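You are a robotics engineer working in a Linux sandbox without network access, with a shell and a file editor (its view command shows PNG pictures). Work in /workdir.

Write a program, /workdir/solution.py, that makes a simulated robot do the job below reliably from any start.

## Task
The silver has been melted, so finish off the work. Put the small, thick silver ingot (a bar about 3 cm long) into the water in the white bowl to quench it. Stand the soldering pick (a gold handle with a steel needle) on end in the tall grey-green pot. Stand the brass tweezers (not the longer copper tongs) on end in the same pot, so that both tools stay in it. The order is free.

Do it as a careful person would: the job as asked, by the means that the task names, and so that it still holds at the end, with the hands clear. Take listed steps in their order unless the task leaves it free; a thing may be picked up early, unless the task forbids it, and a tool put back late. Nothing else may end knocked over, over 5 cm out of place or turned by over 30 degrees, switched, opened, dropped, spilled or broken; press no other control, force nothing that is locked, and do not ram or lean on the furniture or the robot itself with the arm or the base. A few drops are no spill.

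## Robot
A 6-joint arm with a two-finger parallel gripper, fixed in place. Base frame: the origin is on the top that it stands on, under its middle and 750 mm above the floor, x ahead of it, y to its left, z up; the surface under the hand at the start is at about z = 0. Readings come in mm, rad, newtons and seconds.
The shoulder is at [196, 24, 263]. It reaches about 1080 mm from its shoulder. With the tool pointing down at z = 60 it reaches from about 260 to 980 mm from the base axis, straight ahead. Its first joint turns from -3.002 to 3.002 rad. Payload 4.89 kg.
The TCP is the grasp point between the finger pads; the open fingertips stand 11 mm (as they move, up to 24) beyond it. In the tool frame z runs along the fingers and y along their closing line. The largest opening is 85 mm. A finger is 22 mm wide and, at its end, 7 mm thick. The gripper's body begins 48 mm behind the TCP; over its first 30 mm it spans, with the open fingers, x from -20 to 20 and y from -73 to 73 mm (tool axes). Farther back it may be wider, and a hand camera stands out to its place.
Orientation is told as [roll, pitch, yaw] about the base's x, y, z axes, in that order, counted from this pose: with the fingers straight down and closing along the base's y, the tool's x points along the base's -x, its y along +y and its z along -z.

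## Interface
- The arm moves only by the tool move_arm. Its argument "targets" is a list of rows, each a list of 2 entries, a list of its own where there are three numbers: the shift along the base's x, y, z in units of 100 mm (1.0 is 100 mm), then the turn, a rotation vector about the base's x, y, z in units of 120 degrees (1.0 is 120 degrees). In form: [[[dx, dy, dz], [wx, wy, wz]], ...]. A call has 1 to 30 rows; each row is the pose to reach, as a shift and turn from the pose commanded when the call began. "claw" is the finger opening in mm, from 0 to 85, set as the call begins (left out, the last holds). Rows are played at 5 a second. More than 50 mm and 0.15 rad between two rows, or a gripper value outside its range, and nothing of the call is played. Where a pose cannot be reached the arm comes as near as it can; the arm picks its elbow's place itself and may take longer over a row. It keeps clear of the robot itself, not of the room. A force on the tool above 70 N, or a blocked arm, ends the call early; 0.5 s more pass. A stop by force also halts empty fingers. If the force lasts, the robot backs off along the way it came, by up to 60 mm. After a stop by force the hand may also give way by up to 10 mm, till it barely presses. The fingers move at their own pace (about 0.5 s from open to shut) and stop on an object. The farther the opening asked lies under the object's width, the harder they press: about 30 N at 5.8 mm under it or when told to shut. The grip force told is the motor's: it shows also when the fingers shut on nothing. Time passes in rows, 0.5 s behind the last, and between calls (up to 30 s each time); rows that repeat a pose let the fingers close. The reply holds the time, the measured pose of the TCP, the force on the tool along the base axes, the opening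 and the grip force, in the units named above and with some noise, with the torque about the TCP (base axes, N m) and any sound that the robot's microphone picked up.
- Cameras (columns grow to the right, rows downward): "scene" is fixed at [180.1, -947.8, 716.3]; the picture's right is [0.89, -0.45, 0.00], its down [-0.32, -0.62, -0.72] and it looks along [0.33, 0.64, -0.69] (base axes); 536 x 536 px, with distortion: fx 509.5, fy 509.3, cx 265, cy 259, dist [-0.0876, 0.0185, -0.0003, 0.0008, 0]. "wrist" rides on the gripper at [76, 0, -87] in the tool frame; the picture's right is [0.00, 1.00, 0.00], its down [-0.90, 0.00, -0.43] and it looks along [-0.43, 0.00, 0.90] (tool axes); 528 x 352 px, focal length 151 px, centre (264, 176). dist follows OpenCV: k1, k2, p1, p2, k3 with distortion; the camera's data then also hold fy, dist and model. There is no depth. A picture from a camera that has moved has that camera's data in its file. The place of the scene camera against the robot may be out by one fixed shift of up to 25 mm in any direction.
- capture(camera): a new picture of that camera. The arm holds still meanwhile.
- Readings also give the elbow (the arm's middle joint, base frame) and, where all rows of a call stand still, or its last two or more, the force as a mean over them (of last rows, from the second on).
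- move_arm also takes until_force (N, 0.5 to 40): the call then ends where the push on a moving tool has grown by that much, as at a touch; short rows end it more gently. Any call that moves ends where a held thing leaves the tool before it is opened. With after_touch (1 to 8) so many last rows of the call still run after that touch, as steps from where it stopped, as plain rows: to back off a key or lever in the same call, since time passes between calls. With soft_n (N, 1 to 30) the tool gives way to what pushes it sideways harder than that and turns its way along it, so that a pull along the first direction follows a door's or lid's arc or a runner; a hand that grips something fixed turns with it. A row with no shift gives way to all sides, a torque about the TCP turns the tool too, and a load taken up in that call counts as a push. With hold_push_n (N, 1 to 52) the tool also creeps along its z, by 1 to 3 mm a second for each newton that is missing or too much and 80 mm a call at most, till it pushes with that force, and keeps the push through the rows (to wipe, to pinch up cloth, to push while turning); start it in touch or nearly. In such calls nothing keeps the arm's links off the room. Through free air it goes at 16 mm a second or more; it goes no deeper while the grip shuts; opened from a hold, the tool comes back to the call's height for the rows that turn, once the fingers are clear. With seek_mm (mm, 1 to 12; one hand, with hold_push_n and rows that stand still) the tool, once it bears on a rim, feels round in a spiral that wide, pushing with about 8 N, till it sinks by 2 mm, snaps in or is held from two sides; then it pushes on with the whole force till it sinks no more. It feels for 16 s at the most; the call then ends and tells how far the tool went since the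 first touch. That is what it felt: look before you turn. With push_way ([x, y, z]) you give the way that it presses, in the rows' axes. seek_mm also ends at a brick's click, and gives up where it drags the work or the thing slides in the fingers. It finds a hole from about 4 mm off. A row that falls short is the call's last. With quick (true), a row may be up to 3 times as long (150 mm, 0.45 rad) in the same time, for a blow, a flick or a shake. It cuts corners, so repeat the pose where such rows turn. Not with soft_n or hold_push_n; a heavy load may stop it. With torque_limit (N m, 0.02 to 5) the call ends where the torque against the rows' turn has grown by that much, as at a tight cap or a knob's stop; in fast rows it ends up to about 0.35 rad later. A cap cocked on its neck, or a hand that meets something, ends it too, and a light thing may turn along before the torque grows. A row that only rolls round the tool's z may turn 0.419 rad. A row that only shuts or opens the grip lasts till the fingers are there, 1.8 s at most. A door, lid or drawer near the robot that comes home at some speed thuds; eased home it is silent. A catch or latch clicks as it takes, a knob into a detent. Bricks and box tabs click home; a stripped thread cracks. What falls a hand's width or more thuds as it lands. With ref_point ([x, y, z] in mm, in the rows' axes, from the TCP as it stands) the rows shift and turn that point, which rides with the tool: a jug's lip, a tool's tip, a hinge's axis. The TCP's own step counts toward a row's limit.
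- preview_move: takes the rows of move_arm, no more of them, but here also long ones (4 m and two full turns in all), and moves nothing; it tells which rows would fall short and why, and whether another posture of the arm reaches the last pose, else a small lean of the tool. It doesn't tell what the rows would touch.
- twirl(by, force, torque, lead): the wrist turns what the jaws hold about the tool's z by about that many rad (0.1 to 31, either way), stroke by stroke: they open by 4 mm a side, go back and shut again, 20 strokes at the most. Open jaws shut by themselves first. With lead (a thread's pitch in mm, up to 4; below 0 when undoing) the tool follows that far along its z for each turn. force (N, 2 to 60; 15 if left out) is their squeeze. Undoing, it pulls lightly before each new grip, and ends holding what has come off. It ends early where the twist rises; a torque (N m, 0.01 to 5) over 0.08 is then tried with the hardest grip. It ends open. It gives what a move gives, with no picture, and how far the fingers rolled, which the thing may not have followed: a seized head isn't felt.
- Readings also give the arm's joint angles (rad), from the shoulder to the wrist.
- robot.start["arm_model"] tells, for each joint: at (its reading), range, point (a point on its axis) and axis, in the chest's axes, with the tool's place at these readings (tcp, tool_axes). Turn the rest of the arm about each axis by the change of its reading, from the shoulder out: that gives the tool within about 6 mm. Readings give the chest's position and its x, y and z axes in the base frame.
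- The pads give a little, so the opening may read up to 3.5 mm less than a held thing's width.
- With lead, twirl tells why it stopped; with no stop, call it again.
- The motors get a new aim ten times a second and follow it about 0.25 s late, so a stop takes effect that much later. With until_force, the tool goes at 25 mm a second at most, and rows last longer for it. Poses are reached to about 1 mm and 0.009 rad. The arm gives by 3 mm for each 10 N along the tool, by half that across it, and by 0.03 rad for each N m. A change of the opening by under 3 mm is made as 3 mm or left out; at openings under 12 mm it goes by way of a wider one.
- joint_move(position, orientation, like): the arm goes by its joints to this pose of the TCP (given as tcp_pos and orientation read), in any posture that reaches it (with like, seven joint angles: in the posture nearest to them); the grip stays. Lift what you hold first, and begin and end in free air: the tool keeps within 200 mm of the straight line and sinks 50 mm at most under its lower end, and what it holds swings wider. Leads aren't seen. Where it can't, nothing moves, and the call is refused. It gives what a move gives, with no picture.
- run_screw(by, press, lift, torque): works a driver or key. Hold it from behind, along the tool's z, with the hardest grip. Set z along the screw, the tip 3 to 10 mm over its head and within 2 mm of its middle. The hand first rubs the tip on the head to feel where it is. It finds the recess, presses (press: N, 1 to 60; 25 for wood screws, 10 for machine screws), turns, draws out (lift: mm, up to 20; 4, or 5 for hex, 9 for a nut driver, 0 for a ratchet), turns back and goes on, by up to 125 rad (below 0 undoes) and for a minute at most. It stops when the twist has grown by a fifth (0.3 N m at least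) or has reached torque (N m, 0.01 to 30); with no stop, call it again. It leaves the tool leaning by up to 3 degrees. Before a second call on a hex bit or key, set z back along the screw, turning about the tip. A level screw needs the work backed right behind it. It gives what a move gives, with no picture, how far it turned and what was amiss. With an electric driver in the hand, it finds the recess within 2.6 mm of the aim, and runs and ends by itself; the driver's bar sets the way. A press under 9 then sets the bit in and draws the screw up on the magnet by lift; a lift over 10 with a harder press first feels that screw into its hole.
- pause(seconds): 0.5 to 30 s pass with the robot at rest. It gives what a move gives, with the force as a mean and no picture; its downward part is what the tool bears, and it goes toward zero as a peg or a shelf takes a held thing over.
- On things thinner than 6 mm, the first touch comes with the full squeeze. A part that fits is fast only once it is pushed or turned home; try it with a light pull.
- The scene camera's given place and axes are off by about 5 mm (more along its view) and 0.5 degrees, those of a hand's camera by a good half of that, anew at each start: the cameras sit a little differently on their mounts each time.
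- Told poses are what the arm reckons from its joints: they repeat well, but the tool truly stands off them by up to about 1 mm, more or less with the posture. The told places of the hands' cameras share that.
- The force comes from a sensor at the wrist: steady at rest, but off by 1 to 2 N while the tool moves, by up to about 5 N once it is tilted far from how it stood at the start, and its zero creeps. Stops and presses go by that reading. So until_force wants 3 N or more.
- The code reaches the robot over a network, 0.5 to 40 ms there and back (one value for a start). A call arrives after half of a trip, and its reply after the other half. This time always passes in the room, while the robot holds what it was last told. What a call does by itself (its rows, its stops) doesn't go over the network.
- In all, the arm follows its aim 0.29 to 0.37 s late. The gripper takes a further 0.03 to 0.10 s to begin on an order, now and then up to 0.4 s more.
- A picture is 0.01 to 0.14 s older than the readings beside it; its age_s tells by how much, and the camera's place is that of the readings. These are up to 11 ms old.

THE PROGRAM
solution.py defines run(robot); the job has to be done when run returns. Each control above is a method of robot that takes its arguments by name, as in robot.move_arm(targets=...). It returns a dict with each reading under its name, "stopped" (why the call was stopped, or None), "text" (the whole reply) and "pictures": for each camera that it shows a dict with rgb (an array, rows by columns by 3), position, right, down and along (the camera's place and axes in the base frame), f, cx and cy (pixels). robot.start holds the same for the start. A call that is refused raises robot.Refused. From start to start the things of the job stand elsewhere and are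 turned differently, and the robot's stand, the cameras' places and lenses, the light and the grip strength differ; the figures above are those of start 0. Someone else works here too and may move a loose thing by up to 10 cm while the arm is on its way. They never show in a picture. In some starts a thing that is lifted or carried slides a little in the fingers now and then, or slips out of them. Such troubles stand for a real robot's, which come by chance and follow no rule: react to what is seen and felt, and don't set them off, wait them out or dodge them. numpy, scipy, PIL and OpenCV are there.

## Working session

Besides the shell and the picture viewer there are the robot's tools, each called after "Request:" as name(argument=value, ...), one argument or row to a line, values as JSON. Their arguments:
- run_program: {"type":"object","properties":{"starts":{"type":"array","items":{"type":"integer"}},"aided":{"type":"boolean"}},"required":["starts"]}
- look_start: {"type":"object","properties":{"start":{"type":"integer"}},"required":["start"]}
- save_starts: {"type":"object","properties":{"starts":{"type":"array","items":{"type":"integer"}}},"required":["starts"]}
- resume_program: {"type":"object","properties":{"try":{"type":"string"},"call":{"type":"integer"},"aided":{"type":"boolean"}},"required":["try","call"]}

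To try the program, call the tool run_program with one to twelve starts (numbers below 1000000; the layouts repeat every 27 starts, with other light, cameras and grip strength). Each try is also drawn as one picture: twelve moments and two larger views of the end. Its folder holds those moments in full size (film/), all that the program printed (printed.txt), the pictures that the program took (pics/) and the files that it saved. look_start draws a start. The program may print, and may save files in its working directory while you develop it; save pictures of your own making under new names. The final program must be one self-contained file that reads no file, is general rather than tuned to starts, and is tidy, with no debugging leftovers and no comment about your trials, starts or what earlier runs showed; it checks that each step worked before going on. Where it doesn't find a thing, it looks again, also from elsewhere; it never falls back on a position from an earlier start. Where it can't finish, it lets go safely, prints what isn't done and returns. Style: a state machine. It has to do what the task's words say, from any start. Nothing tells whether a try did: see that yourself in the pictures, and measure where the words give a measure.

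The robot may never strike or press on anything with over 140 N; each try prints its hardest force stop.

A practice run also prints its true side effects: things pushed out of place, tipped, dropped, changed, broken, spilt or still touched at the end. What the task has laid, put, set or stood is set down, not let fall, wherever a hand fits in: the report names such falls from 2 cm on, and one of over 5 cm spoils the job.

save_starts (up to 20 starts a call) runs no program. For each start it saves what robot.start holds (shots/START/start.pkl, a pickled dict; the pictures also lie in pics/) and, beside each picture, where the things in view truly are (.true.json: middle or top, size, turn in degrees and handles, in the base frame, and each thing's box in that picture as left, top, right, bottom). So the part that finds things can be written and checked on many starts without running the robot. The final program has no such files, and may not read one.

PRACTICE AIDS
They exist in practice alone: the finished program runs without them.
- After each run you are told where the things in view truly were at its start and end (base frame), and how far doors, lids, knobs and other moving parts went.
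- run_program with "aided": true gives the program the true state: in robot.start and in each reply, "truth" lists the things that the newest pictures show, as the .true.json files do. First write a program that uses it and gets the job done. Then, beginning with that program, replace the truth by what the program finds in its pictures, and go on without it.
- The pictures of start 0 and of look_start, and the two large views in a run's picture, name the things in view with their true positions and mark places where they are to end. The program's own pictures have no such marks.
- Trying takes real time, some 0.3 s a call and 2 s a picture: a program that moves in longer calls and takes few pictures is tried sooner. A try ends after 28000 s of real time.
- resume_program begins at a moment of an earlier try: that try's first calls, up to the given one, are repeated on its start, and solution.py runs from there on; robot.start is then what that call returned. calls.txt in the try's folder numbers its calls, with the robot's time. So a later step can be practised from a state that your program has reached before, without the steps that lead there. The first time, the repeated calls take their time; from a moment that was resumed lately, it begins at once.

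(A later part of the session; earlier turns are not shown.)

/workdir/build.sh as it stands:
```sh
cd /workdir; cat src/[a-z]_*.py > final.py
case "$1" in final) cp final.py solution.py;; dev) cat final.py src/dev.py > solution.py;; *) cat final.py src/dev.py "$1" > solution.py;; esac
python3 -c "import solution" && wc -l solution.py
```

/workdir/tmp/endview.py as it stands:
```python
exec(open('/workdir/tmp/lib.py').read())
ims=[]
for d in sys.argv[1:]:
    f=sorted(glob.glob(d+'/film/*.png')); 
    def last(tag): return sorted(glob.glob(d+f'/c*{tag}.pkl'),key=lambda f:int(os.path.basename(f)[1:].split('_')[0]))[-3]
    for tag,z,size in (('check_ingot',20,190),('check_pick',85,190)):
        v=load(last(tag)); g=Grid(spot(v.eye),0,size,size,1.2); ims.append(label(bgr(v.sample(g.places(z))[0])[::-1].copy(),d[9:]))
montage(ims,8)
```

```bash
cd /workdir && cat src/g_job.py; cat src/dev.py; cat tmp/brief.sh; cat tmp/sab3.py
```

```text
# ---------------------------------------------------------------- the job

class State(enum.Enum):
    SURVEY = enum.auto()
    CHOOSE = enum.auto()
    FIND_VESSEL = enum.auto()
    FIND_THING = enum.auto()
    TAKE = enum.auto()
    CARRY = enum.auto()
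    SET_DOWN = enum.auto()
    CHECK = enum.auto()
    LAY_ASIDE = enum.auto()
    LEAVE = enum.auto()
    END = enum.auto()


@dataclass
class Errand:
    """One thing that has to go into one vessel."""
    thing: Bar
    vessel: Vessel
    done: bool = False
    setbacks: int = 0
    trouble: str = "it wasn't begun"
    origin: Sighting = None     # where it was first picked up
    flat: bool = False          # the fingers have just felt the tweezers lie on a blade
    doubts: int = 0             # how often the held tool didn't show in the pot's mouth
    let_go: bool = False        # it was felt to touch the vessel's floor, and released there

    @property
    def given_up(self):
        return self.setbacks >= 10


class Job:
    """The state machine. Each state's method does one step and returns the next state."""

    def __init__(self, robot):
        self.scout = Scout(robot)
        self.arm = self.scout.arm
        self.errands = [Errand(INGOT, BOWL), Errand(TWEEZERS, POT), Errand(PICK, POT)]
        self.errand = self.errands[0]
        self.failed = []        # (place, grasp or placing) that came to nothing
        self.unconfirmed = {}   # thing: where the last look didn't show it
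        self.hold_setbacks = 0  # since the held thing was taken
        self.placing = None

    def run(self):
        steps = {State.SURVEY: self.survey, State.CHOOSE: self.choose, State.FIND_VESSEL: self.find_vessel,
                 State.FIND_THING: self.find_thing, State.TAKE: self.take, State.CARRY: self.carry,
                 State.SET_DOWN: self.set_down, State.CHECK: self.check, State.LAY_ASIDE: self.lay_aside,
                 State.LEAVE: self.leave}
        state = State.SURVEY
        while state is not State.END:
            try:
                state = steps[state]()
            except Setback as setback:
                state = self.recover(state, setback)
        for errand in self.errands:
            if not errand.done:
                print(f"Not done: the {errand.thing.name} into the {errand.vessel.name} ({errand.trouble}).")

    def recover(self, state, setback):
        """Where to go on after a setback in a state."""
        errand, scout = self.errand, self.scout
        errand.setbacks, errand.trouble = errand.setbacks + 1, str(setback)
        if state is State.LEAVE or errand.setbacks > 14:
            return State.END
        if state is State.SURVEY:
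            return State.LEAVE if errand.given_up else State.SURVEY
        if isinstance(setback, Slipped) and scout.hold:
            scout.seen[errand.thing] = Sighting(spot(self.arm.pose.to_base(scout.hold.points.mean(axis=0))), 0.0, 0.0)
            scout.hold = None
            if apart(scout.seen[errand.thing].place, scout.seen[errand.vessel].place) < 130:
                return State.CHECK
        if scout.hold:
            self.hold_setbacks += 1
            if errand.given_up or state is State.LAY_ASIDE or self.hold_setbacks >= 2:
                return State.LAY_ASIDE
            return State.CARRY if state is State.SET_DOWN else State.FIND_VESSEL
        return State.CHECK if errand.let_go and not errand.given_up else State.CHOOSE

    def survey(self):
        self.scout.survey()
        return State.CHOOSE

    def choose(self):
        """Takes up the first errand that is left; one that keeps going wrong waits for the others."""
        left = [errand for errand in self.errands if not errand.done and not errand.given_up]
        if not left:
            return State.LEAVE
        self.errand = min(left, key=lambda errand: errand.setbacks // 2)
        return State.FIND_THING if self.scout.knows(self.errand.vessel) else State.FIND_VESSEL

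    def search(self, thing):
        if not self.scout.find(thing, anew=self.errand.setbacks > 0):
            self.errand.setbacks += 4
            raise Setback(f"the {thing.name} wasn't found")

    def find_vessel(self):
        self.search(self.errand.vessel)
        return State.CARRY if self.scout.hold else State.FIND_THING

    def find_thing(self):
        self.search(self.errand.thing)
        return State.TAKE

    def confirm(self, thing):
        """A last look. It is passed over only where a second scan has shown the thing unmoved."""
        place, earlier = self.scout.seen[thing].place, self.unconfirmed.pop(thing, None)
        if not self.scout.confirm(thing) and (earlier is None or apart(earlier, place) > 6):
            self.unconfirmed[thing] = place
            raise Setback(f"the {thing.name} wasn't where it had been seen")

    def cheapest(self, options, poses_of, obstacles, body_of, place):
        """The option, of those that the arm reaches, that costs least with its crowding and its failures."""
        room, best, least = self.scout.room, None, math.inf
        arm_heights = room.least_arm_heights()
        for option in sorted(options, key=lambda option: option.cost):
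            cost = option.cost + 2.0 * sum(option.resembles(tried) and apart(at, place) < 15 for at, tried in self.failed)
            poses = poses_of(option)
            wrist = self.arm.chain.wrist_points(poses) if cost < least else None
            if wrist is None:
                continue
            clearance = min(obstacles.clearance(poses, body_of(option)),
                            np.min(wrist[:, 2] - room.grid.read(arm_heights, wrist)))
            if (clearance >= 5 and cost + crowding(clearance) < least
                    and self.arm.gets_to(self.arm.chain.reachable(poses[-1]))):
                best, least = option, cost + crowding(clearance)
        if best is None:
            raise NoWay("the hand has no room there")
        return best

    def take(self):
        errand, thing, scout, arm = self.errand, self.errand.thing, self.scout, self.arm
        sighting, flat, errand.flat = scout.seen[thing], errand.flat, False
        support = thing.support(sighting)
        grasp = self.cheapest(grasps(thing, flat),
                              lambda option: [option.pose(sighting, support + z) for z in (0, 40)],
                              scout.obstacles(sighting.place, floor=support + 17, without=thing),
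                              lambda option: hand_points(option.opening), sighting.place)
        scout.travel(arm.chain.reachable(grasp.pose(sighting, support + 40)), grasp.opening)
        self.confirm(thing)
        sighting = scout.seen[thing]
        self.failed.append((sighting.place, grasp))
        above, near, far = (grasp.pose(sighting, z).wound_like(arm.pose) for z in (support + 40, support + 8, -6))
        arm.move(above)
        arm.feel(near, far)
        underside = arm.pose.to_base([(x, 0, fingertip(grasp.opening)) for x in (-11, 11)])[:, 2].min()
        arm.move(arm.pose.shifted(UP * (2.7 if grasp.crosswise else 1.0)))
        arm.grip(0.0)
        least, most = (27.0, 31.0) if grasp.crosswise else thing.widths
        if not least <= arm.opening <= most:
            arm.grip(grasp.opening)
            scout.misses.append((thing, sighting.place))
            raise Setback(f"the fingers didn't shut on the {thing.name}")
        self.failed.pop()
        if thing is TWEEZERS and arm.opening > 7 and not flat:
            arm.grip(grasp.opening)
            errand.flat = True
            return State.TAKE
        lying = replace(sighting, place=spot(sighting.place, underside + (0.0 if thing is INGOT else 4.5)))
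        scout.hold = Hold(thing, grasp, arm.opening, arm.pose.to_tool(axis_points(thing, lying)))
        del scout.seen[thing]
        self.hold_setbacks = 0
        if errand.origin is None and not grasp.to_shift:
            errand.origin = sighting
        arm.move(arm.pose.shifted(UP * 30), step=10.0)
        self.feel_hold()
        return State.LAY_ASIDE if grasp.to_shift else State.CARRY

    def feel_hold(self):
        if self.arm.opening < min(0.4 * self.scout.hold.width, 5.0):
            raise Slipped("it slipped out of the fingers")

    def carry(self):
        vessel, scout, arm, hold = self.errand.vessel, self.scout, self.arm, self.scout.hold
        sighting = scout.seen[vessel]

        def poses_of(placing):
            over, down = (placing.pose(hold, sighting, z) for z in (vessel.height + 27, vessel.floor))
            level = replace(over, pitch=hold.grasp.pitch)
            return [level] + level.way_to(over, 40.0, 0.4) + over.way_to(down, 22.0) + [down.backed(45)]

        self.placing = self.cheapest(placings(hold, arm.pose.yaw, shared=bool(scout.standing)), poses_of,
                                     scout.obstacles(sighting.place, without=vessel),
                                     lambda option: hold.body, sighting.place)
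        over = arm.chain.reachable(self.placing.pose(hold, sighting, vessel.height + 27))
        scout.travel(replace(over, pitch=hold.grasp.pitch), low=True)
        arm.move(over)
        self.feel_hold()
        self.confirm(vessel)
        return State.SET_DOWN

    def set_down(self):
        errand, vessel, scout, arm, hold = self.errand, self.errand.vessel, self.scout, self.arm, self.scout.hold
        play = 8.0 if hold.thing is INGOT else 20.0
        over, dipped, near, far = (self.placing.pose(hold, scout.seen[vessel], z).wound_like(arm.pose) for z in
                                   (vessel.height + 27, vessel.height - 15, vessel.floor + play, vessel.floor - play))
        arm.move(over)
        touched = vessel is POT and arm.ease(dipped)
        if vessel is POT and not touched and errand.doubts < 2:
            if not crosses_mouth(scout.look(at_hold=True), scout.seen[POT], arm.pose.to_base(hold.foot), arm.pose.yaw):
                errand.doubts += 1
                arm.move(over, step=15.0)
                return State.LAY_ASIDE
        touched = touched or arm.feel(near, far)
        self.feel_hold()
        if not touched or arm.pose.to_base(hold.foot)[2] > vessel.floor + play:
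            self.failed.append((scout.seen[vessel].place, self.placing))
            arm.move(over, step=15.0)
            raise Setback(f"the {hold.thing.name} didn't come down on the floor of the {vessel.name}")
        self.let_go()
        errand.let_go = True
        arm.move(arm.pose.backed(45), step=15.0)
        return State.CHECK

    def let_go(self):
        self.arm.move(self.arm.pose.shifted(UP * 0.8))
        self.arm.grip(max(20.0, self.scout.hold.width + 11))
        self.scout.hold = None

    def check(self):
        """Looks into the vessel, from up to three sides, for the thing."""
        errand, scout = self.errand, self.scout
        thing, vessel = errand.thing, errand.vessel
        for turn in (0.0, rad(90), rad(90))[:3 if errand.let_go else 1]:
            place = scout.seen[vessel].place
            aside = 0.0 if vessel is BOWL else 35.0 * heading(self.arm.pose.yaw + turn + rad(90))
            scan = scout.scan(place + aside, CLOSE_SCAN if vessel is BOWL else 325.0, turn)
            scout.seen[vessel] = (scout.sight(vessel, scan, place, 120.0) + [scout.seen[vessel]])[0]
            if vessel is BOWL:
                errand.done = lies_in_water(scan.views, scout.seen[BOWL])
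            elif (rim := stands_in_pot(scan.views, scout.seen[POT], thing)) is not None:
                errand.done, scout.standing[thing] = True, rim
            if errand.done:
                scout.seen.pop(thing, None)
                return State.CHOOSE
        scout.seen.setdefault(thing, Sighting(spot(scout.seen[vessel].place), 0.0, 0.0))
        errand.let_go, errand.trouble = False, f"it doesn't show in the {vessel.name}"
        errand.setbacks += 1
        return State.CHOOSE

    def lay_aside(self):
        """Lays the held thing back where it came from, or else on bare table, so as to take it anew."""
        errand, scout, arm, hold = self.errand, self.scout, self.arm, self.scout.hold
        thing, regrasp = hold.thing, grasps(hold.thing)[0]

        def pose_of(berth, z, grasp=hold.grasp):
            return grasp.pose(berth.sighting, thing.support(berth.sighting) + z)

        cramped = errand.origin and hold.grasp.to_shift and apart(errand.origin.place, arm.pose.place) < 80
        berths = [Berth(errand.origin, 0.0)] if errand.origin and not cramped else []
        berths += [Berth(Sighting(place + UP * 5, arm.pose.yaw - hold.grasp.turn + rad(turn), 0.0),
                         4.0 + 0.2 * abs(rad(turn)) + 0.1 * number)
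                   for number, place in enumerate(scout.room.free_spots(arm.pose.place))
                   for turn in range(-180, 180, 30)]
        floor = 17.0 + (thing.support(errand.origin) if errand.origin else 0.0)
        berth = self.cheapest(berths, lambda option: [pose_of(option, 0.0, regrasp), pose_of(option, 0.0)],
                              scout.obstacles(arm.pose.place, 700.0, floor), lambda option: hold.body, arm.pose.place)
        scout.travel(arm.chain.reachable(pose_of(berth, 45.0)), low=True)
        arm.feel(*(pose_of(berth, z).wound_like(arm.pose) for z in (10.0, -6.0)))
        self.let_go()
        scout.seen[thing] = berth.sighting
        errand.setbacks, errand.trouble = errand.setbacks + 1, "it couldn't be held well"
        return State.CHOOSE

    def leave(self):
        pose = self.arm.pose
        self.scout.travel(pose.at_height(max(pose.place[2], 260.0)))
        return State.END


def run(robot):
    Job(robot).run()

# ======================= development harness (not part of the final program)
import pickle, sys, time, traceback
def log(*a):
    open('log.txt','a').write(' '.join(str(np.round(x,2) if isinstance(x,(float,np.ndarray)) else x) for x in a)+'\n')
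TRUE={'silver ingot':'silver ingot','brass tweezers':'brass tweezers','soldering pick':'soldering pick','grey-green pot':'brush pot','white bowl':'quench bowl'}
class Spy:
    def __init__(s,robot):
        s.r=robot; s.start=robot.start; s.Refused=robot.Refused; s.n=0; s.calls=0; s.truth={}; s.last=robot.start; s.note(robot.start); s.job=None; s.tag='x'; s.prev={}
    def note(s,rep):
        for t in rep.get('truth',[]): s.truth[t['name']]=t
    def move_arm(s,**k):
        s.calls+=1; rep=s.last=s.r.move_arm(**k)
        ex=[l for l in rep['text'].split('\n') if l.startswith(('out of','sound','heard'))]
        if rep['stopped'] or ex: log('   stop',s.calls,rep['t'],(rep['stopped'] or '')[:70],ex,rep['tcp_pos'],'F',rep['ft_force'],'op',rep['opening'])
        return rep
    def preview_move(s,**k):
        s.calls+=1; rep=s.r.preview_move(**k)
        if 'meet' in rep['text']: log('   preview',rep['text'][:110])
        return rep
    def capture(s,**k):
        s.calls+=1; rep=s.r.capture(**k); s.note(rep); a=s.job.arm; d=dict(rep)
        d.update(tool_p=a.pose.place,tool_R=a.axes,opening=a.opening,t=s.last['t'],known=dict(s.truth),mounting=s.job.scout.mounting)
        h=s.job.scout.hold
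        if h: d['hold']=(h.thing.name,h.points)
        pickle.dump(d,open(f'c{s.n:02d}_{k["camera"]}_{s.tag}.pkl','wb')); s.n+=1
        for t in rep.get('truth',[]):
            n=t['name']
            if 'size' not in t or 'star' in n or sum(u['name']==n for u in rep['truth'])>1: continue
            if h and TRUE[h.thing.name]==n:
                log('   inhand',np.round(a.pose.to_tool(t['centre'])-h.points.mean(0)),'tilt',t['tilt'],'exp',round(math.degrees(h.slope-a.pose.pitch)),'op',a.opening)
            elif n in s.prev and np.linalg.norm(np.subtract(t['centre'],s.prev[n]))>2.5: log('   moved',n,s.prev[n],'->',t['centre'],t.get('yaw'),t.get('tilt'))
            else: s.prev.setdefault(n,t['centre']); continue
            s.prev[n]=t['centre']
        return rep
def _err(spy,thing,s):
    t=spy.truth.get(TRUE[thing.name])
    if not t: return ''
    e=s.place-t['centre']; y=rad(t['yaw'])
    return f'err al {e@heading(y):.1f} ac {e@heading(y+math.pi/2):.1f} z {e[2]:.0f}'+('' if isinstance(thing,Vessel) else f' turn {math.degrees(wrap(s.yaw-y)):.1f}')
def _wrap(obj,name,after=None,before=None):
    f=getattr(obj,name)
    def g(*a,**k):
        if before: before(*a,**k)
        r=f(*a,**k)
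        if after: after(r,*a,**k)
        return r
    setattr(obj,name,g)
def run(robot):
    spy=Spy(robot); job=spy.job=Job(spy); sc=job.scout; t0=time.process_time()
    def enter(n):
        def f(*a): spy.tag=n+'_'+job.errand.thing.name.split()[1]; log(n.upper(),job.errand.thing.name,'call',spy.calls,'t',spy.last['t'],'pic',spy.n)
        return f
    for n in 'survey find_vessel find_thing take carry set_down check lay_aside leave'.split(): _wrap(job,n,before=enter(n))
    _wrap(job,'recover',lambda r,st,e:log('!! SETBACK',st.name,e,'->',r.name))
    _wrap(sc,'survey',lambda r:log('   mount',np.r_[sc.mounting[:3],np.degrees(sc.mounting[3:])],'middle',sc.middle))
    _wrap(sc,'find',lambda r,t,**k:log('   found',t.name,*((sc.seen[t].place,float(sc.seen[t].score),_err(spy,t,sc.seen[t])) if r else ('NO',))))
    _wrap(sc,'confirm',lambda r,t:log('   confirm',r,sc.seen[t].place,float(sc.seen[t].score),_err(spy,t,sc.seen[t])))
    def chosen(r,options,poses_of,obstacles,body_of,place):
        d={k:(round(math.degrees(v)) if k in('yaw','turn','pitch') else v if v is True else np.round(v,1).tolist()) for k,v in vars(r).items() if k!='sighting' and v is not False and k!='opening'}
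        log('   plan',d,getattr(getattr(r,'sighting',None),'place',''),'clear',round(obstacles.clearance(poses_of(r),body_of(r))))
    _wrap(job,'cheapest',chosen)
    _wrap(job.arm,'grip',lambda r,o:log('   grip',o,'->',job.arm.opening,spy.last['gripper_force'],job.arm.pose.place))
    _wrap(sys.modules[__name__] if __name__ in sys.modules else type('G',(),{'__getattr__':lambda s,k:globals()[k],'__setattr__':lambda s,k,v:globals().__setitem__(k,v)})(),'crosses_mouth',lambda r,*a:log('   mouth',r))
    _wrap(job,'let_go',before=lambda:log('   foot at',job.arm.pose.to_base(sc.hold.foot)))
    if 'sabotage' in globals(): sabotage(job,spy)
    try: job.run()
    except Exception: log(traceback.format_exc()); raise
    log('END',[(e.done,e.setbacks) for e in job.errands],'t',spy.last['t'],'calls',spy.calls,'pics',spy.n,'cpu',round(time.process_time()-t0))
for d in "$@"; do echo "== $d $(grep ^END $d/log.txt)"; grep "SETBACK\|left the\|Error\|sound\|heard\|LAY_ASIDE\|confirm False" $d/log.txt | sed 's/   */ /g' | cut -c1-170; grep "found\|confirm True" $d/log.txt | awk '{for(i=1;i<=NF;i++) if($i=="err"){ if($(i+2)^2>64||$(i+4)^2>12||$(i-1)<0.62) print}}' | sed 's/   */ /g' | cut -c1-130; echo "   clear" $(grep -o "clear [0-9]*" $d/log.txt | cut -d' ' -f2); done

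def sabotage(job,spy):
    """someone else moves a thing: done with the robot's own hand, then the program's memory is put back"""
    import zlib
    rng=np.random.default_rng(zlib.crc32(spy.start['pictures']['scene']['rgb'].tobytes())+SEED)
    arm,sc=job.arm,job.scout
    what=WHAT[int(rng.integers(len(WHAT)))]; done=[]
    def shove(thing):
        back=arm.pose; op=arm.opening; s=sc.seen[thing]
        for _ in range(200):
            by=rng.uniform(45,100)*heading(rng.uniform(0,6.3)); to=s.place+by
            r={POT:29,BOWL:52,INGOT:18}.get(thing,6); pts=spot(to,6)[None] if thing in (POT,BOWL,INGOT) else axis_points(thing,replace(s,place=to))
            ob=sc.obstacles(to,floor=12,without=thing)
            if ob.tree.query(pts)[0].min()>r+14 and pts[:,1].min()>-680+r and (thing not in (POT,BOWL) or apart(to,(sc.seen[POT if thing is BOWL else BOWL].place if sc.knows(POT) and sc.knows(BOWL) else (0,0)))>100) and (thing not in (POT,BOWL) or to[0]>spy.truth['soldering pick']['centre'][0]+120 or to[1]>-420): 
                if thing in (POT,BOWL):
                    ok=None
                    for yaw in np.arange(0,6.28,0.26):
                        p=arm.chain.reachable(Pose(spot(s.place+(0 if thing is POT else 50)*heading(yaw+rad(90)),70 if thing is POT else 50),yaw,0.))
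                        if p and ob.clearance([p,p.shifted(by),p.shifted(by/2)],hand_points(80 if thing is POT else 25))>15: ok=p; break
                    if ok: break
                else: break
        else: log('   SETBACK none: nowhere to move',thing.name); return
        if thing in (POT,BOWL):
            sc.travel(ok,80. if thing is POT else 25.); arm.grip(0.); arm.move(ok.shifted(UP*5),step=2.); arm.move(ok.shifted(by+UP*5),step=5.); arm.move(ok.shifted(by),step=1.); arm.grip(80. if thing is POT else 25.)
        else:
            g=grasps(thing)[0] if thing is not INGOT else min(grasps(thing),key=lambda g:g.cost+abs(wrap(s.yaw+g.turn-arm.pose.yaw))*.1); z=thing.support(s)
            sc.travel(arm.chain.reachable(g.pose(s,z+40)),g.opening); arm.feel(*(g.pose(s,h).wound_like(arm.pose) for h in (z+8,-6))); arm.move(arm.pose.shifted(UP)); arm.grip(0.)
            t=replace(s,place=to,yaw=s.yaw+rng.uniform(-.2,.2)); arm.move(g.pose(s,z+25).wound_like(arm.pose),step=10.); arm.move(g.pose(t,z+25).wound_like(arm.pose),step=15.); arm.feel(*(g.pose(t,h).wound_like(arm.pose) for h in (8,-6))); arm.grip(g.opening+2)
        arm.move(arm.pose.at_height(230.)); arm.move(back.at_height(max(230.,back.place[2])),claw=op); arm.move(back)
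        log('!! SETBACK (someone moved)',thing.name,by)
    take=job.take
    def take2():
        t=job.errand.thing
        if not done and ((what=='ingot' and t is INGOT) or (what=='bowl' and t is INGOT) or (what in('tweezers','pot') and t is TWEEZERS) or (what=='pick' and t is PICK)):
            done.append(1); shove({'bowl':BOWL,'pot':POT}.get(what,t))
        return take()
    job.take=take2
    if what in ('ingot','bowl'): job.errands[1].done=job.errands[2].done=True
    else: job.errands[0].done=True
```

```bash
cd /workdir && bash tmp/brief.sh runs/020*; (echo "SEED,WHAT=1,['ingot','bowl']"; cat tmp/sab3.py) > tmp/sab.py; bash build.sh tmp/sab.py
```

```text
== runs/020_start110 END [(True, 0), (True, 0), (True, 1)] t 206.6 calls 160 pics 33 cpu 44
!! SETBACK TAKE a move was refused: 85.2 is not a number from 0 to 85 -> CHOOSE
   clear 30 28 30 8
== runs/020_start111 END [(True, 0), (True, 0), (True, 0)] t 212.5 calls 132 pics 30 cpu 73
 SETBACK none: nowhere to move grey-green pot
 confirm True [ 433.25 -355.06 85. ] 0.59 err al 0.2 ac -2.7 z 42
   clear 30 26 30 10
== runs/020_start112 END [(True, 0), (True, 2), (True, 0)] t 253.1 calls 196 pics 46 cpu 50
!! SETBACK TAKE a move was refused: 85.3 is not a number from 0 to 85 -> CHOOSE
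 confirm False [ 495.32 -557.87 85. ] 0.79 err al 10.4 ac -75.5 z 42
!! SETBACK CARRY the grey-green pot wasn't where it had been seen -> FIND_VESSEL
 confirm True [ 563.79 -533.83 85. ] 0.69 err al 1.1 ac -3.5 z 42
   clear 30 30 30 30 10
== runs/020_start113 END [(True, 0), (True, 2), (True, 0)] t 250.2 calls 184 pics 43 cpu 60
!! SETBACK TAKE a move was refused: 85.1 is not a number from 0 to 85 -> CHOOSE
 confirm False [ 427.64 -499.8 85. ] 0.8 err al -5.5 ac 46.4 z 42
!! SETBACK CARRY the grey-green pot wasn't where it had been seen -> FIND_VESSEL
   clear 21 28 21 30 9
== runs/020_start114 END [(True, 0), (True, 2), (True, 0)] t 257.5 calls 188 pics 43 cpu 48
!! SETBACK TAKE a move was refused: 85.2 is not a number from 0 to 85 -> CHOOSE
 confirm False [ 486.81 -467.93 85. ] 0.8 err al -9.5 ac -47.9 z 42
!! SETBACK CARRY the grey-green pot wasn't where it had been seen -> FIND_VESSEL
 confirm True [ 512.2 -427.2 85. ] 0.56 err al -2.9 ac -0.4 z 42
   clear 30 30 27 30 10
== runs/020_start115 END [(True, 0), (True, 1), (True, 0)] t 219.8 calls 165 pics 36 cpu 52
!! SETBACK TAKE a move was refused: 85.1 is not a number from 0 to 85 -> CHOOSE
   clear 17 29 30 10
== runs/020_start116 END [(True, 0), (True, 0), (True, 1)] t 244.9 calls 173 pics 37 cpu 49
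!! SETBACK (someone moved) soldering pick [87.71 38.48 0. ]
 confirm False [ 324.36 -516.75 4. ] 0.81 err al 47.3 ac 82.3 z 0 turn -11.3
!! SETBACK TAKE the soldering pick wasn't where it had been seen -> CHOOSE
   clear 30 25 17 10 7
== runs/020_start117 END [(True, 0), (True, 1), (True, 0)] t 252.0 calls 167 pics 37 cpu 61
!! SETBACK (someone moved) grey-green pot [49.45 16.95 0. ]
 confirm False [ 417.95 -432.77 85. ] 0.8 err al 51.9 ac 14.1 z 42
!! SETBACK CARRY the grey-green pot wasn't where it had been seen -> FIND_VESSEL
   clear 30 30 29 30 10
== runs/020_start118 END [(True, 0), (True, 1), (True, 0)] t 307.9 calls 201 pics 48 cpu 107
!! SETBACK TAKE a move was refused: 85.2 is not a number from 0 to 85 -> CHOOSE
 found brass tweezers [ 216.6 -502.83 5. ] 0.7 err al 13.9 ac 3.5 z 0 turn 0.6
   clear 30 26 30 9
1572 solution.py
```

Request:
run_program(
  starts=[120,121,122,123,124,125],
  aided=true,
)

```text
start 120: the program ran to its end; ended at 158 s after 127 calls; force stops 0; side effects: quench bowl was pushed out of place; picture: runs/021_start120/film.png
truly, at the start (base frame, mm): silver ingot middle [480.0, -640.0, 26.0], turned 0.0 degrees; quench bowl middle [654.0, -634.0, 23.0], turned -83.0 degrees; soldering pick middle [323.0, -516.0, 4.0], turned 133.0 degrees; brush pot middle [489.0, -479.0, 43.0], turned 27.0 degrees; brass tweezers middle [279.0, -510.0, 5.0], turned 136.0 degrees; steel stake middle [-85.0, -612.0, 55.0], turned 0.0 degrees; clear pot middle [-43.0, -618.0, 39.0], turned 0.0 degrees; soldering block middle [44.0, -542.0, 36.0], turned 21.0 degrees; soldering board middle [35.0, -499.0, 22.0], turned 0.0 degrees; wire rack middle [23.0, -507.0, 7.0], turned 0.0 degrees; copper tongs middle [-239.0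, -555.0, 6.0], turned 90.0 degrees; copper tongs arm middle [-254.0, -549.0, 6.0], turned to -0.0 degrees (shut 0.0, open 9.0); third hand jaw middle [161.0, -370.0, 76.0], turned to -0.0 degrees (shut 0.0, open 10.0); pickle pot lid middle [-365.0, -540.0, 125.0], turned 0.0 degrees; third hand arm middle [199.0, -360.0, 69.0], turned to 0.0 degrees (shut -25.0, open 50.0); pickle pot middle [-365.0, -542.0, 54.0], turned 0.0 degrees
truly, at the end (base frame, mm): quench bowl middle [577.0, -572.0, 23.0], turned -78.0 degrees; soldering pick middle [323.0, -516.0, 4.0], turned 133.0 degrees; brush pot middle [489.0, -479.0, 43.0], turned 27.0 degrees; brass tweezers middle [279.0, -510.0, 5.0], turned 136.0 degrees; torch igniter button middle [575.0, -365.0, 147.0], slid to -0.0 (shut 0.0, open 5.0); torch gas knob middle [600.0, -365.0, 125.0], turned to 0.0 degrees (shut 0.0, open 120.0); charcoal block middle [480.0, -640.0, 10.0], turned 0.0 degrees; butane blowtorch middle [559.0, -365.0, 72.0], turned 0.0 degrees; narrow silver ring middle [680.0, -435.0, 7.0], turned 0.0 degrees; blackened silver ring middle [712.0, -440.0, 8.0], turned 0.0 degrees; silver star plate middle [385.0, -480.0, 0.0], turned 0.0 degrees; wide silver ring middle [680.0, -390.0, 10.0], turned 0.0 degrees; steel bench block middle [800.0, -600.0, 10.0], turned 4.0 degrees; silver star plate middle [356.0, -486.0, 0.0], turned 0.0 degrees; felt tray middle [730.0, -410.0, 6.0], turned 0.0 degrees; silver sheet middle [770.0, -436.0, 5.0], turned 6.0 degrees
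truly, parts that move: copper tongs arm turns from 0 (shut) to 9 (open) degrees: -0 at the start, -0 to -0 on the way, -0 at the end; third hand jaw turns from 0 (shut) to 10 (open) degrees: -0 at the start, -0 to -0 on the way, -0 at the end; third hand arm turns from -25 (shut) to 50 (open) degrees: 0 at the start, 0 to 0 on the way, 0 at the end; torch igniter button slides from 0 (shut) to 5 (open) mm: -0 at the start, -0 to -0 on the way, -0 at the end; torch gas knob turns from 0 (shut) to 120 (open) degrees: 0 at the start, 0 to 0 on the way, 0 at the end; lilac case lid turns from 0 (shut) to 105 (open) degrees: -0 at the start, -0 to -0 on the way, -0 at the end; brass tweezers arm turns from 0 (shut) to 4 (open) degrees: -0 at the start, -0 to -0 on the way, -0 at the end; first silver bezel strip bend turns from 0 (shut) to 80 (open) degrees: 0 at the start, 0 to 0 on the way, 0 at the end

start 121: the program ran to its end; ended at 140 s after 115 calls; force stops 0; side effects: none; picture: runs/021_start121/film.png
truly, at the start (base frame, mm): silver ingot middle [530.0, -640.0, 26.0], turned 0.0 degrees; quench bowl middle [666.0, -653.0, 23.0], turned 171.0 degrees; soldering pick middle [373.0, -516.0, 4.0], turned 133.0 degrees; brush pot middle [554.0, -457.0, 43.0], turned 62.0 degrees; brass tweezers middle [329.0, -510.0, 5.0], turned 136.0 degrees; third hand jaw middle [211.0, -370.0, 76.0], turned to -0.0 degrees (shut 0.0, open 10.0); third hand arm middle [249.0, -360.0, 69.0], turned to 0.0 degrees (shut -25.0, open 50.0); third hand swivel middle [279.0, -340.0, 68.0], turned to 0.0 degrees (shut -80.0, open 80.0); brass tweezers arm middle [323.0, -511.0, 5.0], turned to -0.0 degrees (shut 0.0, open 4.0); short silver offcut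 middle [322.0, -556.0, 0.0], turned 0.0 degrees; long silver offcut middle [319.0, -570.0, 0.0], turned 0.0 degrees; silver star plate middle [374.0, -464.0, 0.0], turned 0.0 degrees; third hand stand middle [278.0, -340.0, 31.0], turned 0.0 degrees; soldering block middle [94.0, -542.0, 36.0], turned 21.0 degrees; silver star plate middle [406.0, -486.0, 0.0], turned 0.0 degrees; silver bezel strip middle [346.0, -622.0, 1.0], turned 0.0 degrees
truly, at the end (base frame, mm): quench bowl middle [666.0, -653.0, 23.0], turned 171.0 degrees; soldering pick middle [373.0, -516.0, 4.0], turned 133.0 degrees; brush pot middle [554.0, -457.0, 43.0], turned 62.0 degrees; brass tweezers middle [329.0, -510.0, 5.0], turned 136.0 degrees; charcoal block middle [530.0, -640.0, 10.0], turned 0.0 degrees; torch igniter button middle [625.0, -365.0, 147.0], slid to -0.0 (shut 0.0, open 5.0); torch gas knob middle [650.0, -365.0, 125.0], turned to 0.0 degrees (shut 0.0, open 120.0); steel bench block middle [850.0, -600.0, 10.0], turned 4.0 degrees; narrow silver ring middle [730.0, -435.0, 7.0], turned 0.0 degrees; blackened silver ring middle [762.0, -440.0, 8.0], turned 0.0 degrees; butane blowtorch middle [609.0, -365.0, 72.0], turned 0.0 degrees; wide silver ring middle [730.0, -390.0, 10.0], turned 0.0 degrees; silver sheet middle [820.0, -436.0, 5.0], turned 6.0 degrees; felt tray middle [780.0, -410.0, 6.0], turned 0.0 degrees; fourth silver bezel strip bend middle [409.0, -592.0, 2.0], turned to 0.0 degrees (shut 0.0, open 80.0); third silver bezel strip bend middle [396.0, -598.0, 1.0], turned to 0.0 degrees (shut 0.0, open 80.0)
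truly, parts that move: third hand jaw turns from 0 (shut) to 10 (open) degrees: -0 at the start, -0 to -0 on the way, -0 at the end; third hand arm turns from -25 (shut) to 50 (open) degrees: 0 at the start, 0 to 0 on the way, 0 at the end; third hand swivel turns from -80 (shut) to 80 (open) degrees: 0 at the start, 0 to 0 on the way, 0 at the end; brass tweezers arm turns from 0 (shut) to 4 (open) degrees: -0 at the start, -0 to -0 on the way, -0 at the end; torch igniter button slides from 0 (shut) to 5 (open) mm: -0 at the start, -0 to -0 on the way, -0 at the end; torch gas knob turns from 0 (shut) to 120 (open) degrees: 0 at the start, 0 to 0 on the way, 0 at the end; lilac case lid turns from 0 (shut) to 105 (open) degrees: -0 at the start, -0 to -0 on the way, -0 at the end; fourth silver bezel strip bend turns from 0 (shut) to 80 (open) degrees: 0 at the start, 0 to 0 on the way, 0 at the end

start 122: the program ran to its end; ended at 148 s after 117 calls; force stops 0; side effects: quench bowl was pushed out of place; picture: runs/021_start122/film.png
truly, at the start (base frame, mm): silver ingot middle [530.0, -640.0, 26.0], turned 0.0 degrees; quench bowl middle [566.0, -520.0, 23.0], turned -31.0 degrees; soldering pick middle [373.0, -516.0, 4.0], turned 133.0 degrees; brush pot middle [374.0, -407.0, 43.0], turned 93.0 degrees; brass tweezers middle [329.0, -510.0, 5.0], turned 136.0 degrees; third hand jaw middle [211.0, -370.0, 76.0], turned to -0.0 degrees (shut 0.0, open 10.0); third hand arm middle [249.0, -360.0, 69.0], turned to 0.0 degrees (shut -25.0, open 50.0); soldering block middle [94.0, -542.0, 36.0], turned 21.0 degrees; soldering board middle [85.0, -499.0, 22.0], turned 0.0 degrees; third hand swivel middle [279.0, -340.0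, 68.0], turned to 0.0 degrees (shut -80.0, open 80.0); wire rack middle [73.0, -507.0, 7.0], turned 0.0 degrees; clear pot middle [7.0, -618.0, 39.0], turned 0.0 degrees; steel stake middle [-35.0, -612.0, 55.0], turned 0.0 degrees; brass tweezers arm middle [323.0, -511.0, 5.0], turned to -0.0 degrees (shut 0.0, open 4.0); short silver offcut middle [322.0, -556.0, 0.0], turned 0.0 degrees; long silver offcut middle [319.0, -570.0, 0.0], turned 0.0 degrees
truly, at the end (base frame, mm): quench bowl middle [508.0, -493.0, 23.0], turned -32.0 degrees; soldering pick middle [373.0, -516.0, 4.0], turned 133.0 degrees; brush pot middle [374.0, -407.0, 43.0], turned 93.0 degrees; brass tweezers middle [329.0, -510.0, 5.0], turned 136.0 degrees; torch igniter button middle [625.0, -365.0, 147.0], slid to -0.0 (shut 0.0, open 5.0); torch gas knob middle [650.0, -365.0, 125.0], turned to 0.0 degrees (shut 0.0, open 120.0); butane blowtorch middle [609.0, -365.0, 72.0], turned 0.0 degrees; silver star plate middle [435.0, -480.0, 0.0], turned 0.0 degrees; silver star plate middle [406.0, -486.0, 0.0], turned 0.0 degrees; silver star plate middle [374.0, -464.0, 0.0], turned 0.0 degrees; charcoal block middle [530.0, -640.0, 10.0], turned 0.0 degrees; fourth silver bezel strip bend middle [409.0, -592.0, 2.0], turned to 0.0 degrees (shut 0.0, open 80.0); third silver bezel strip bend middle [396.0, -598.0, 1.0], turned to 0.0 degrees (shut 0.0, open 80.0); second silver bezel strip bend middle [380.0, -605.0, 0.0], turned to 0.0 degrees (shut 0.0, open 80.0); brass tweezers arm middle [323.0, -511.0, 5.0], turned to -0.0 degrees (shut 0.0, open 4.0); lilac case lid middle [453.0, -222.0, 72.0], turned to -0.0 degrees (shut 0.0, open 105.0)
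truly, parts that move: third hand jaw turns from 0 (shut) to 10 (open) degrees: -0 at the start, -0 to -0 on the way, -0 at the end; third hand arm turns from -25 (shut) to 50 (open) degrees: 0 at the start, 0 to 0 on the way, 0 at the end; third hand swivel turns from -80 (shut) to 80 (open) degrees: 0 at the start, 0 to 0 on the way, 0 at the end; brass tweezers arm turns from 0 (shut) to 4 (open) degrees: -0 at the start, -0 to -0 on the way, -0 at the end; torch igniter button slides from 0 (shut) to 5 (open) mm: -0 at the start, -0 to -0 on the way, -0 at the end; torch gas knob turns from 0 (shut) to 120 (open) degrees: 0 at the start, 0 to 0 on the way, 0 at the end; lilac case lid turns from 0 (shut) to 105 (open) degrees: -0 at the start, -0 to -0 on the way, -0 at the end; fourth silver bezel strip bend turns from 0 (shut) to 80 (open) degrees: 0 at the start, 0 to 0 on the way, 0 at the end

start 123: the program ran to its end; ended at 135 s after 115 calls; force stops 0; side effects: none; picture: runs/021_start123/film.png
truly, at the start (base frame, mm): silver ingot middle [430.0, -640.0, 26.0], turned 0.0 degrees; quench bowl middle [605.0, -583.0, 23.0], turned -46.0 degrees; soldering pick middle [273.0, -516.0, 4.0], turned 133.0 degrees; brush pot middle [332.0, -389.0, 43.0], turned 110.0 degrees; brass tweezers middle [229.0, -510.0, 5.0], turned 136.0 degrees; torch igniter button middle [525.0, -365.0, 147.0], slid to -0.0 (shut 0.0, open 5.0); torch gas knob middle [550.0, -365.0, 125.0], turned to 0.0 degrees (shut 0.0, open 120.0); butane blowtorch middle [509.0, -365.0, 72.0], turned 0.0 degrees; lilac case lid middle [353.0, -222.0, 72.0], turned to -0.0 degrees (shut 0.0, open 105.0); lilac case middle [353.0, -222.0, 34.0], turned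 0.0 degrees; third hand swivel middle [179.0, -340.0, 68.0], turned to 0.0 degrees (shut -80.0, open 80.0); silver star plate middle [335.0, -480.0, 0.0], turned 0.0 degrees; silver star plate middle [306.0, -486.0, 0.0], turned 0.0 degrees; silver star plate middle [274.0, -464.0, 0.0], turned 0.0 degrees; third hand arm middle [149.0, -360.0, 69.0], turned to 0.0 degrees (shut -25.0, open 50.0); steel heat shield middle [205.0, -239.0, 35.0], turned 0.0 degrees
truly, at the end (base frame, mm): quench bowl middle [605.0, -583.0, 23.0], turned -46.0 degrees; soldering pick middle [273.0, -516.0, 4.0], turned 133.0 degrees; brush pot middle [332.0, -389.0, 43.0], turned 110.0 degrees; brass tweezers middle [229.0, -510.0, 5.0], turned 136.0 degrees; torch igniter button middle [525.0, -365.0, 147.0], slid to -0.0 (shut 0.0, open 5.0); torch gas knob middle [550.0, -365.0, 125.0], turned to 0.0 degrees (shut 0.0, open 120.0); steel bench block middle [750.0, -600.0, 10.0], turned 4.0 degrees; blackened silver ring middle [662.0, -440.0, 8.0], turned 0.0 degrees; narrow silver ring middle [630.0, -435.0, 7.0], turned 0.0 degrees; butane blowtorch middle [509.0, -365.0, 72.0], turned 0.0 degrees; silver sheet middle [720.0, -436.0, 5.0], turned 6.0 degrees; felt tray middle [680.0, -410.0, 6.0], turned 0.0 degrees; wide silver ring middle [630.0, -390.0, 10.0], turned 0.0 degrees; charcoal block middle [430.0, -640.0, 10.0], turned 0.0 degrees; silver disc middle [725.0, -387.0, 5.0], turned 0.0 degrees; sponge middle [810.0, -400.0, 16.0]
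truly, parts that move: torch igniter button slides from 0 (shut) to 5 (open) mm: -0 at the start, -0 to -0 on the way, -0 at the end; torch gas knob turns from 0 (shut) to 120 (open) degrees: 0 at the start, 0 to 0 on the way, 0 at the end; lilac case lid turns from 0 (shut) to 105 (open) degrees: -0 at the start, -0 to -0 on the way, -0 at the end; third hand swivel turns from -80 (shut) to 80 (open) degrees: 0 at the start, 0 to 0 on the way, 0 at the end; third hand arm turns from -25 (shut) to 50 (open) degrees: 0 at the start, 0 to 0 on the way, 0 at the end; fourth silver bezel strip bend turns from 0 (shut) to 80 (open) degrees: 0 at the start, 0 to 0 on the way, 0 at the end; third silver bezel strip bend turns from 0 (shut) to 80 (open) degrees: 0 at the start, 0 to 0 on the way, 0 at the end; brass tweezers arm turns from 0 (shut) to 4 (open) degrees: -0 at the start, -0 to -0 on the way, -0 at the end

start 124: the program ran to its end; ended at 144 s after 116 calls; force stops 0; side effects: none; picture: runs/021_start124/film.png
truly, at the start (base frame, mm): silver ingot middle [480.0, -640.0, 26.0], turned 0.0 degrees; quench bowl middle [560.0, -538.0, 23.0], turned 11.0 degrees; soldering pick middle [323.0, -516.0, 4.0], turned 133.0 degrees; brush pot middle [421.0, -560.0, 43.0], turned 13.0 degrees; brass tweezers middle [279.0, -510.0, 5.0], turned 136.0 degrees; soldering block middle [44.0, -542.0, 36.0], turned 21.0 degrees; soldering board middle [34.0, -499.0, 22.0], turned 0.0 degrees; clear pot middle [-43.0, -618.0, 39.0], turned 0.0 degrees; steel stake middle [-85.0, -612.0, 55.0], turned 0.0 degrees; third hand jaw middle [161.0, -370.0, 76.0], turned to -0.0 degrees (shut 0.0, open 10.0); wire rack middle [23.0, -507.0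, 7.0], turned 0.0 degrees; third hand arm middle [199.0, -360.0, 69.0], turned to 0.0 degrees (shut -25.0, open 50.0); third hand swivel middle [229.0, -340.0, 68.0], turned to 0.0 degrees (shut -80.0, open 80.0); long silver offcut middle [269.0, -570.0, 0.0], turned 0.0 degrees; brass tweezers arm middle [273.0, -511.0, 5.0], turned to -0.0 degrees (shut 0.0, open 4.0); third hand stand middle [228.0, -340.0, 31.0], turned 0.0 degrees
truly, at the end (base frame, mm): quench bowl middle [560.0, -538.0, 23.0], turned 11.0 degrees; soldering pick middle [323.0, -516.0, 4.0], turned 133.0 degrees; brush pot middle [421.0, -560.0, 43.0], turned 13.0 degrees; brass tweezers middle [279.0, -510.0, 5.0], turned 136.0 degrees; torch igniter button middle [575.0, -365.0, 147.0], slid to -0.0 (shut 0.0, open 5.0); torch gas knob middle [600.0, -365.0, 125.0], turned to 0.0 degrees (shut 0.0, open 120.0); butane blowtorch middle [559.0, -365.0, 72.0], turned 0.0 degrees; charcoal block middle [480.0, -640.0, 10.0], turned 0.0 degrees; narrow silver ring middle [680.0, -435.0, 7.0], turned 0.0 degrees; blackened silver ring middle [712.0, -440.0, 8.0], turned 0.0 degrees; thin silver offcut middle [414.0, -503.0, 0.0], turned 0.0 degrees; wide silver ring middle [680.0, -390.0, 10.0], turned 0.0 degrees; felt tray middle [730.0, -410.0, 6.0], turned 0.0 degrees; silver star plate middle [385.0, -480.0, 0.0], turned 0.0 degrees; silver sheet middle [770.0, -436.0, 5.0], turned 6.0 degrees; steel bench block middle [800.0, -600.0, 10.0], turned 4.0 degrees
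truly, parts that move: third hand jaw turns from 0 (shut) to 10 (open) degrees: -0 at the start, -0 to -0 on the way, -0 at the end; third hand arm turns from -25 (shut) to 50 (open) degrees: 0 at the start, 0 to 0 on the way, 0 at the end; third hand swivel turns from -80 (shut) to 80 (open) degrees: 0 at the start, 0 to 0 on the way, 0 at the end; brass tweezers arm turns from 0 (shut) to 4 (open) degrees: -0 at the start, -0 to -0 on the way, -0 at the end; torch igniter button slides from 0 (shut) to 5 (open) mm: -0 at the start, -0 to -0 on the way, -0 at the end; torch gas knob turns from 0 (shut) to 120 (open) degrees: 0 at the start, 0 to 0 on the way, 0 at the end; lilac case lid turns from 0 (shut) to 105 (open) degrees: -0 at the start, -0 to -0 on the way, -0 at the end; third long silver wire bend turns from 0 (shut) to 80 (open) degrees: 0 at the start, 0 to 0 on the way, 0 at the end

start 125: the program ran to its end; ended at 154 s after 128 calls; force stops 0; side effects: none; picture: runs/021_start125/film.png
truly, at the start (base frame, mm): silver ingot middle [430.0, -640.0, 26.0], turned 0.0 degrees; quench bowl middle [556.0, -580.0, 23.0], turned -58.0 degrees; soldering pick middle [273.0, -516.0, 4.0], turned 133.0 degrees; brush pot middle [325.0, -388.0, 43.0], turned -20.0 degrees; brass tweezers middle [229.0, -510.0, 5.0], turned 136.0 degrees; third hand arm middle [149.0, -360.0, 69.0], turned to 0.0 degrees (shut -25.0, open 50.0); third hand swivel middle [179.0, -340.0, 68.0], turned to 0.0 degrees (shut -80.0, open 80.0); third hand jaw middle [111.0, -370.0, 76.0], turned to -0.0 degrees (shut 0.0, open 10.0); torch igniter button middle [525.0, -365.0, 147.0], slid to -0.0 (shut 0.0, open 5.0); brass tweezers arm middle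 [223.0, -511.0, 5.0], turned to -0.0 degrees (shut 0.0, open 4.0); silver star plate middle [274.0, -464.0, 0.0], turned 0.0 degrees; silver star plate middle [306.0, -486.0, 0.0], turned 0.0 degrees; silver star plate middle [335.0, -480.0, 0.0], turned 0.0 degrees; long silver offcut middle [219.0, -570.0, 0.0], turned 0.0 degrees; third silver bezel strip bend middle [296.0, -598.0, 1.0], turned to 0.0 degrees (shut 0.0, open 80.0); second silver bezel strip bend middle [280.0, -605.0, 0.0], turned to 0.0 degrees (shut 0.0, open 80.0)
truly, at the end (base frame, mm): quench bowl middle [556.0, -580.0, 23.0], turned -58.0 degrees; soldering pick middle [273.0, -516.0, 4.0], turned 133.0 degrees; brush pot middle [325.0, -388.0, 43.0], turned -20.0 degrees; brass tweezers middle [229.0, -510.0, 5.0], turned 136.0 degrees; torch igniter button middle [525.0, -365.0, 147.0], slid to -0.0 (shut 0.0, open 5.0); torch gas knob middle [550.0, -365.0, 125.0], turned to 0.0 degrees (shut 0.0, open 120.0); charcoal block middle [430.0, -640.0, 10.0], turned 0.0 degrees; butane blowtorch middle [509.0, -365.0, 72.0], turned 0.0 degrees; narrow silver ring middle [630.0, -435.0, 7.0], turned 0.0 degrees; blackened silver ring middle [662.0, -440.0, 8.0], turned 0.0 degrees; wide silver ring middle [630.0, -390.0, 10.0], turned 0.0 degrees; steel bench block middle [750.0, -600.0, 10.0], turned 4.0 degrees; felt tray middle [680.0, -410.0, 6.0], turned 0.0 degrees; silver sheet middle [720.0, -436.0, 5.0], turned 6.0 degrees; silver disc middle [725.0, -387.0, 5.0], turned 0.0 degrees; silver star plate middle [274.0, -464.0, 0.0], turned 0.0 degrees
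truly, parts that move: third hand arm turns from -25 (shut) to 50 (open) degrees: 0 at the start, 0 to 0 on the way, 0 at the end; third hand swivel turns from -80 (shut) to 80 (open) degrees: 0 at the start, 0 to 0 on the way, 0 at the end; third hand jaw turns from 0 (shut) to 10 (open) degrees: -0 at the start, -0 to -0 on the way, -0 at the end; torch igniter button slides from 0 (shut) to 5 (open) mm: -0 at the start, -0 to -0 on the way, -0 at the end; brass tweezers arm turns from 0 (shut) to 4 (open) degrees: -0 at the start, -0 to -0 on the way, -0 at the end; third silver bezel strip bend turns from 0 (shut) to 80 (open) degrees: 0 at the start, 0 to 0 on the way, 0 at the end; second silver bezel strip bend turns from 0 (shut) to 80 (open) degrees: 0 at the start, 0 to 0 on the way, 0 at the end; torch gas knob turns from 0 (shut) to 120 (open) degrees: 0 at the start, 0 to 0 on the way, 0 at the end
```

```bash
cd /workdir && bash tmp/brief.sh runs/021*; python3 tmp/endview.py runs/021*
```

```text
== runs/021_start120 END [(True, 2), (True, 0), (True, 0)] t 158.2 calls 127 pics 30 cpu 31
!! SETBACK TAKE a move was refused: 85.1 is not a number from 0 to 85 -> CHOOSE
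 confirm False [ 653.02 -631.77 46. ] 0.7 err al 74.3 ac 61.9 z 23
!! SETBACK CARRY the white bowl wasn't where it had been seen -> FIND_VESSEL
 confirm True [ 578.51 -570.18 46. ] 0.59 err al -1.5 ac 1.9 z 23
   clear 30 30 25
== runs/021_start121 END [(True, 1), (True, 0), (True, 0)] t 140.0 calls 115 pics 26 cpu 33
!! SETBACK TAKE a move was refused: 85.2 is not a number from 0 to 85 -> CHOOSE
 found white bowl [ 664.9 -652.85 46. ] 0.6 err al 1.1 ac 0.0 z 23
 confirm True [ 662.9 -652.85 46. ] 0.55 err al 3.1 ac 0.3 z 23
   clear 30 21
== runs/021_start122 END [(True, 2), (True, 0), (True, 0)] t 147.7 calls 117 pics 27 cpu 32
!! SETBACK TAKE a move was refused: 85.2 is not a number from 0 to 85 -> CHOOSE
 confirm False [ 564.1 -520.35 46. ] 0.73 err al 62.1 ac 6.5 z 23
!! SETBACK CARRY the white bowl wasn't where it had been seen -> FIND_VESSEL
   clear 30 23 25
== runs/021_start123 END [(True, 1), (True, 0), (True, 0)] t 134.6 calls 115 pics 26 cpu 30
!! SETBACK TAKE a move was refused: 85.2 is not a number from 0 to 85 -> CHOOSE
   clear 30 30
== runs/021_start124 END [(True, 1), (True, 0), (True, 0)] t 144.4 calls 116 pics 26 cpu 32
!! SETBACK TAKE a move was refused: 85.1 is not a number from 0 to 85 -> CHOOSE
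   clear 13 27
== runs/021_start125 END [(True, 2), (True, 0), (True, 0)] t 154.1 calls 128 pics 29 cpu 35
!! SETBACK TAKE a move was refused: 85.1 is not a number from 0 to 85 -> CHOOSE
!! SETBACK TAKE the hand has no room there -> CHOOSE
   clear 12 30Traceback (most recent call last):
  File "/workdir/tmp/endview.py", line 7, in <module>
    v=load(last(tag)); g=Grid(spot(v.eye),0,size,size,1.2); ims.append(label(bgr(v.sample(g.places(z))[0])[::-1].copy(),d[9:]))
           ~~~~^^^^^
  File "/workdir/tmp/endview.py", line 5, in last
    def last(tag): return sorted(glob.glob(d+f'/c*{tag}.pkl'),key=lambda f:int(os.path.basename(f)[1:].split('_')[0]))[-3]
                          ~~~~~~~~~~~~~~~~~~~~~~~~~~~~~~~~~~~~~~~~~~~~~~~~~~~~~~~~~~~~~~~~~~~~~~~~~~~~~~~~~~~~~~~~~~~~^^^^
IndexError: list index out of range
```

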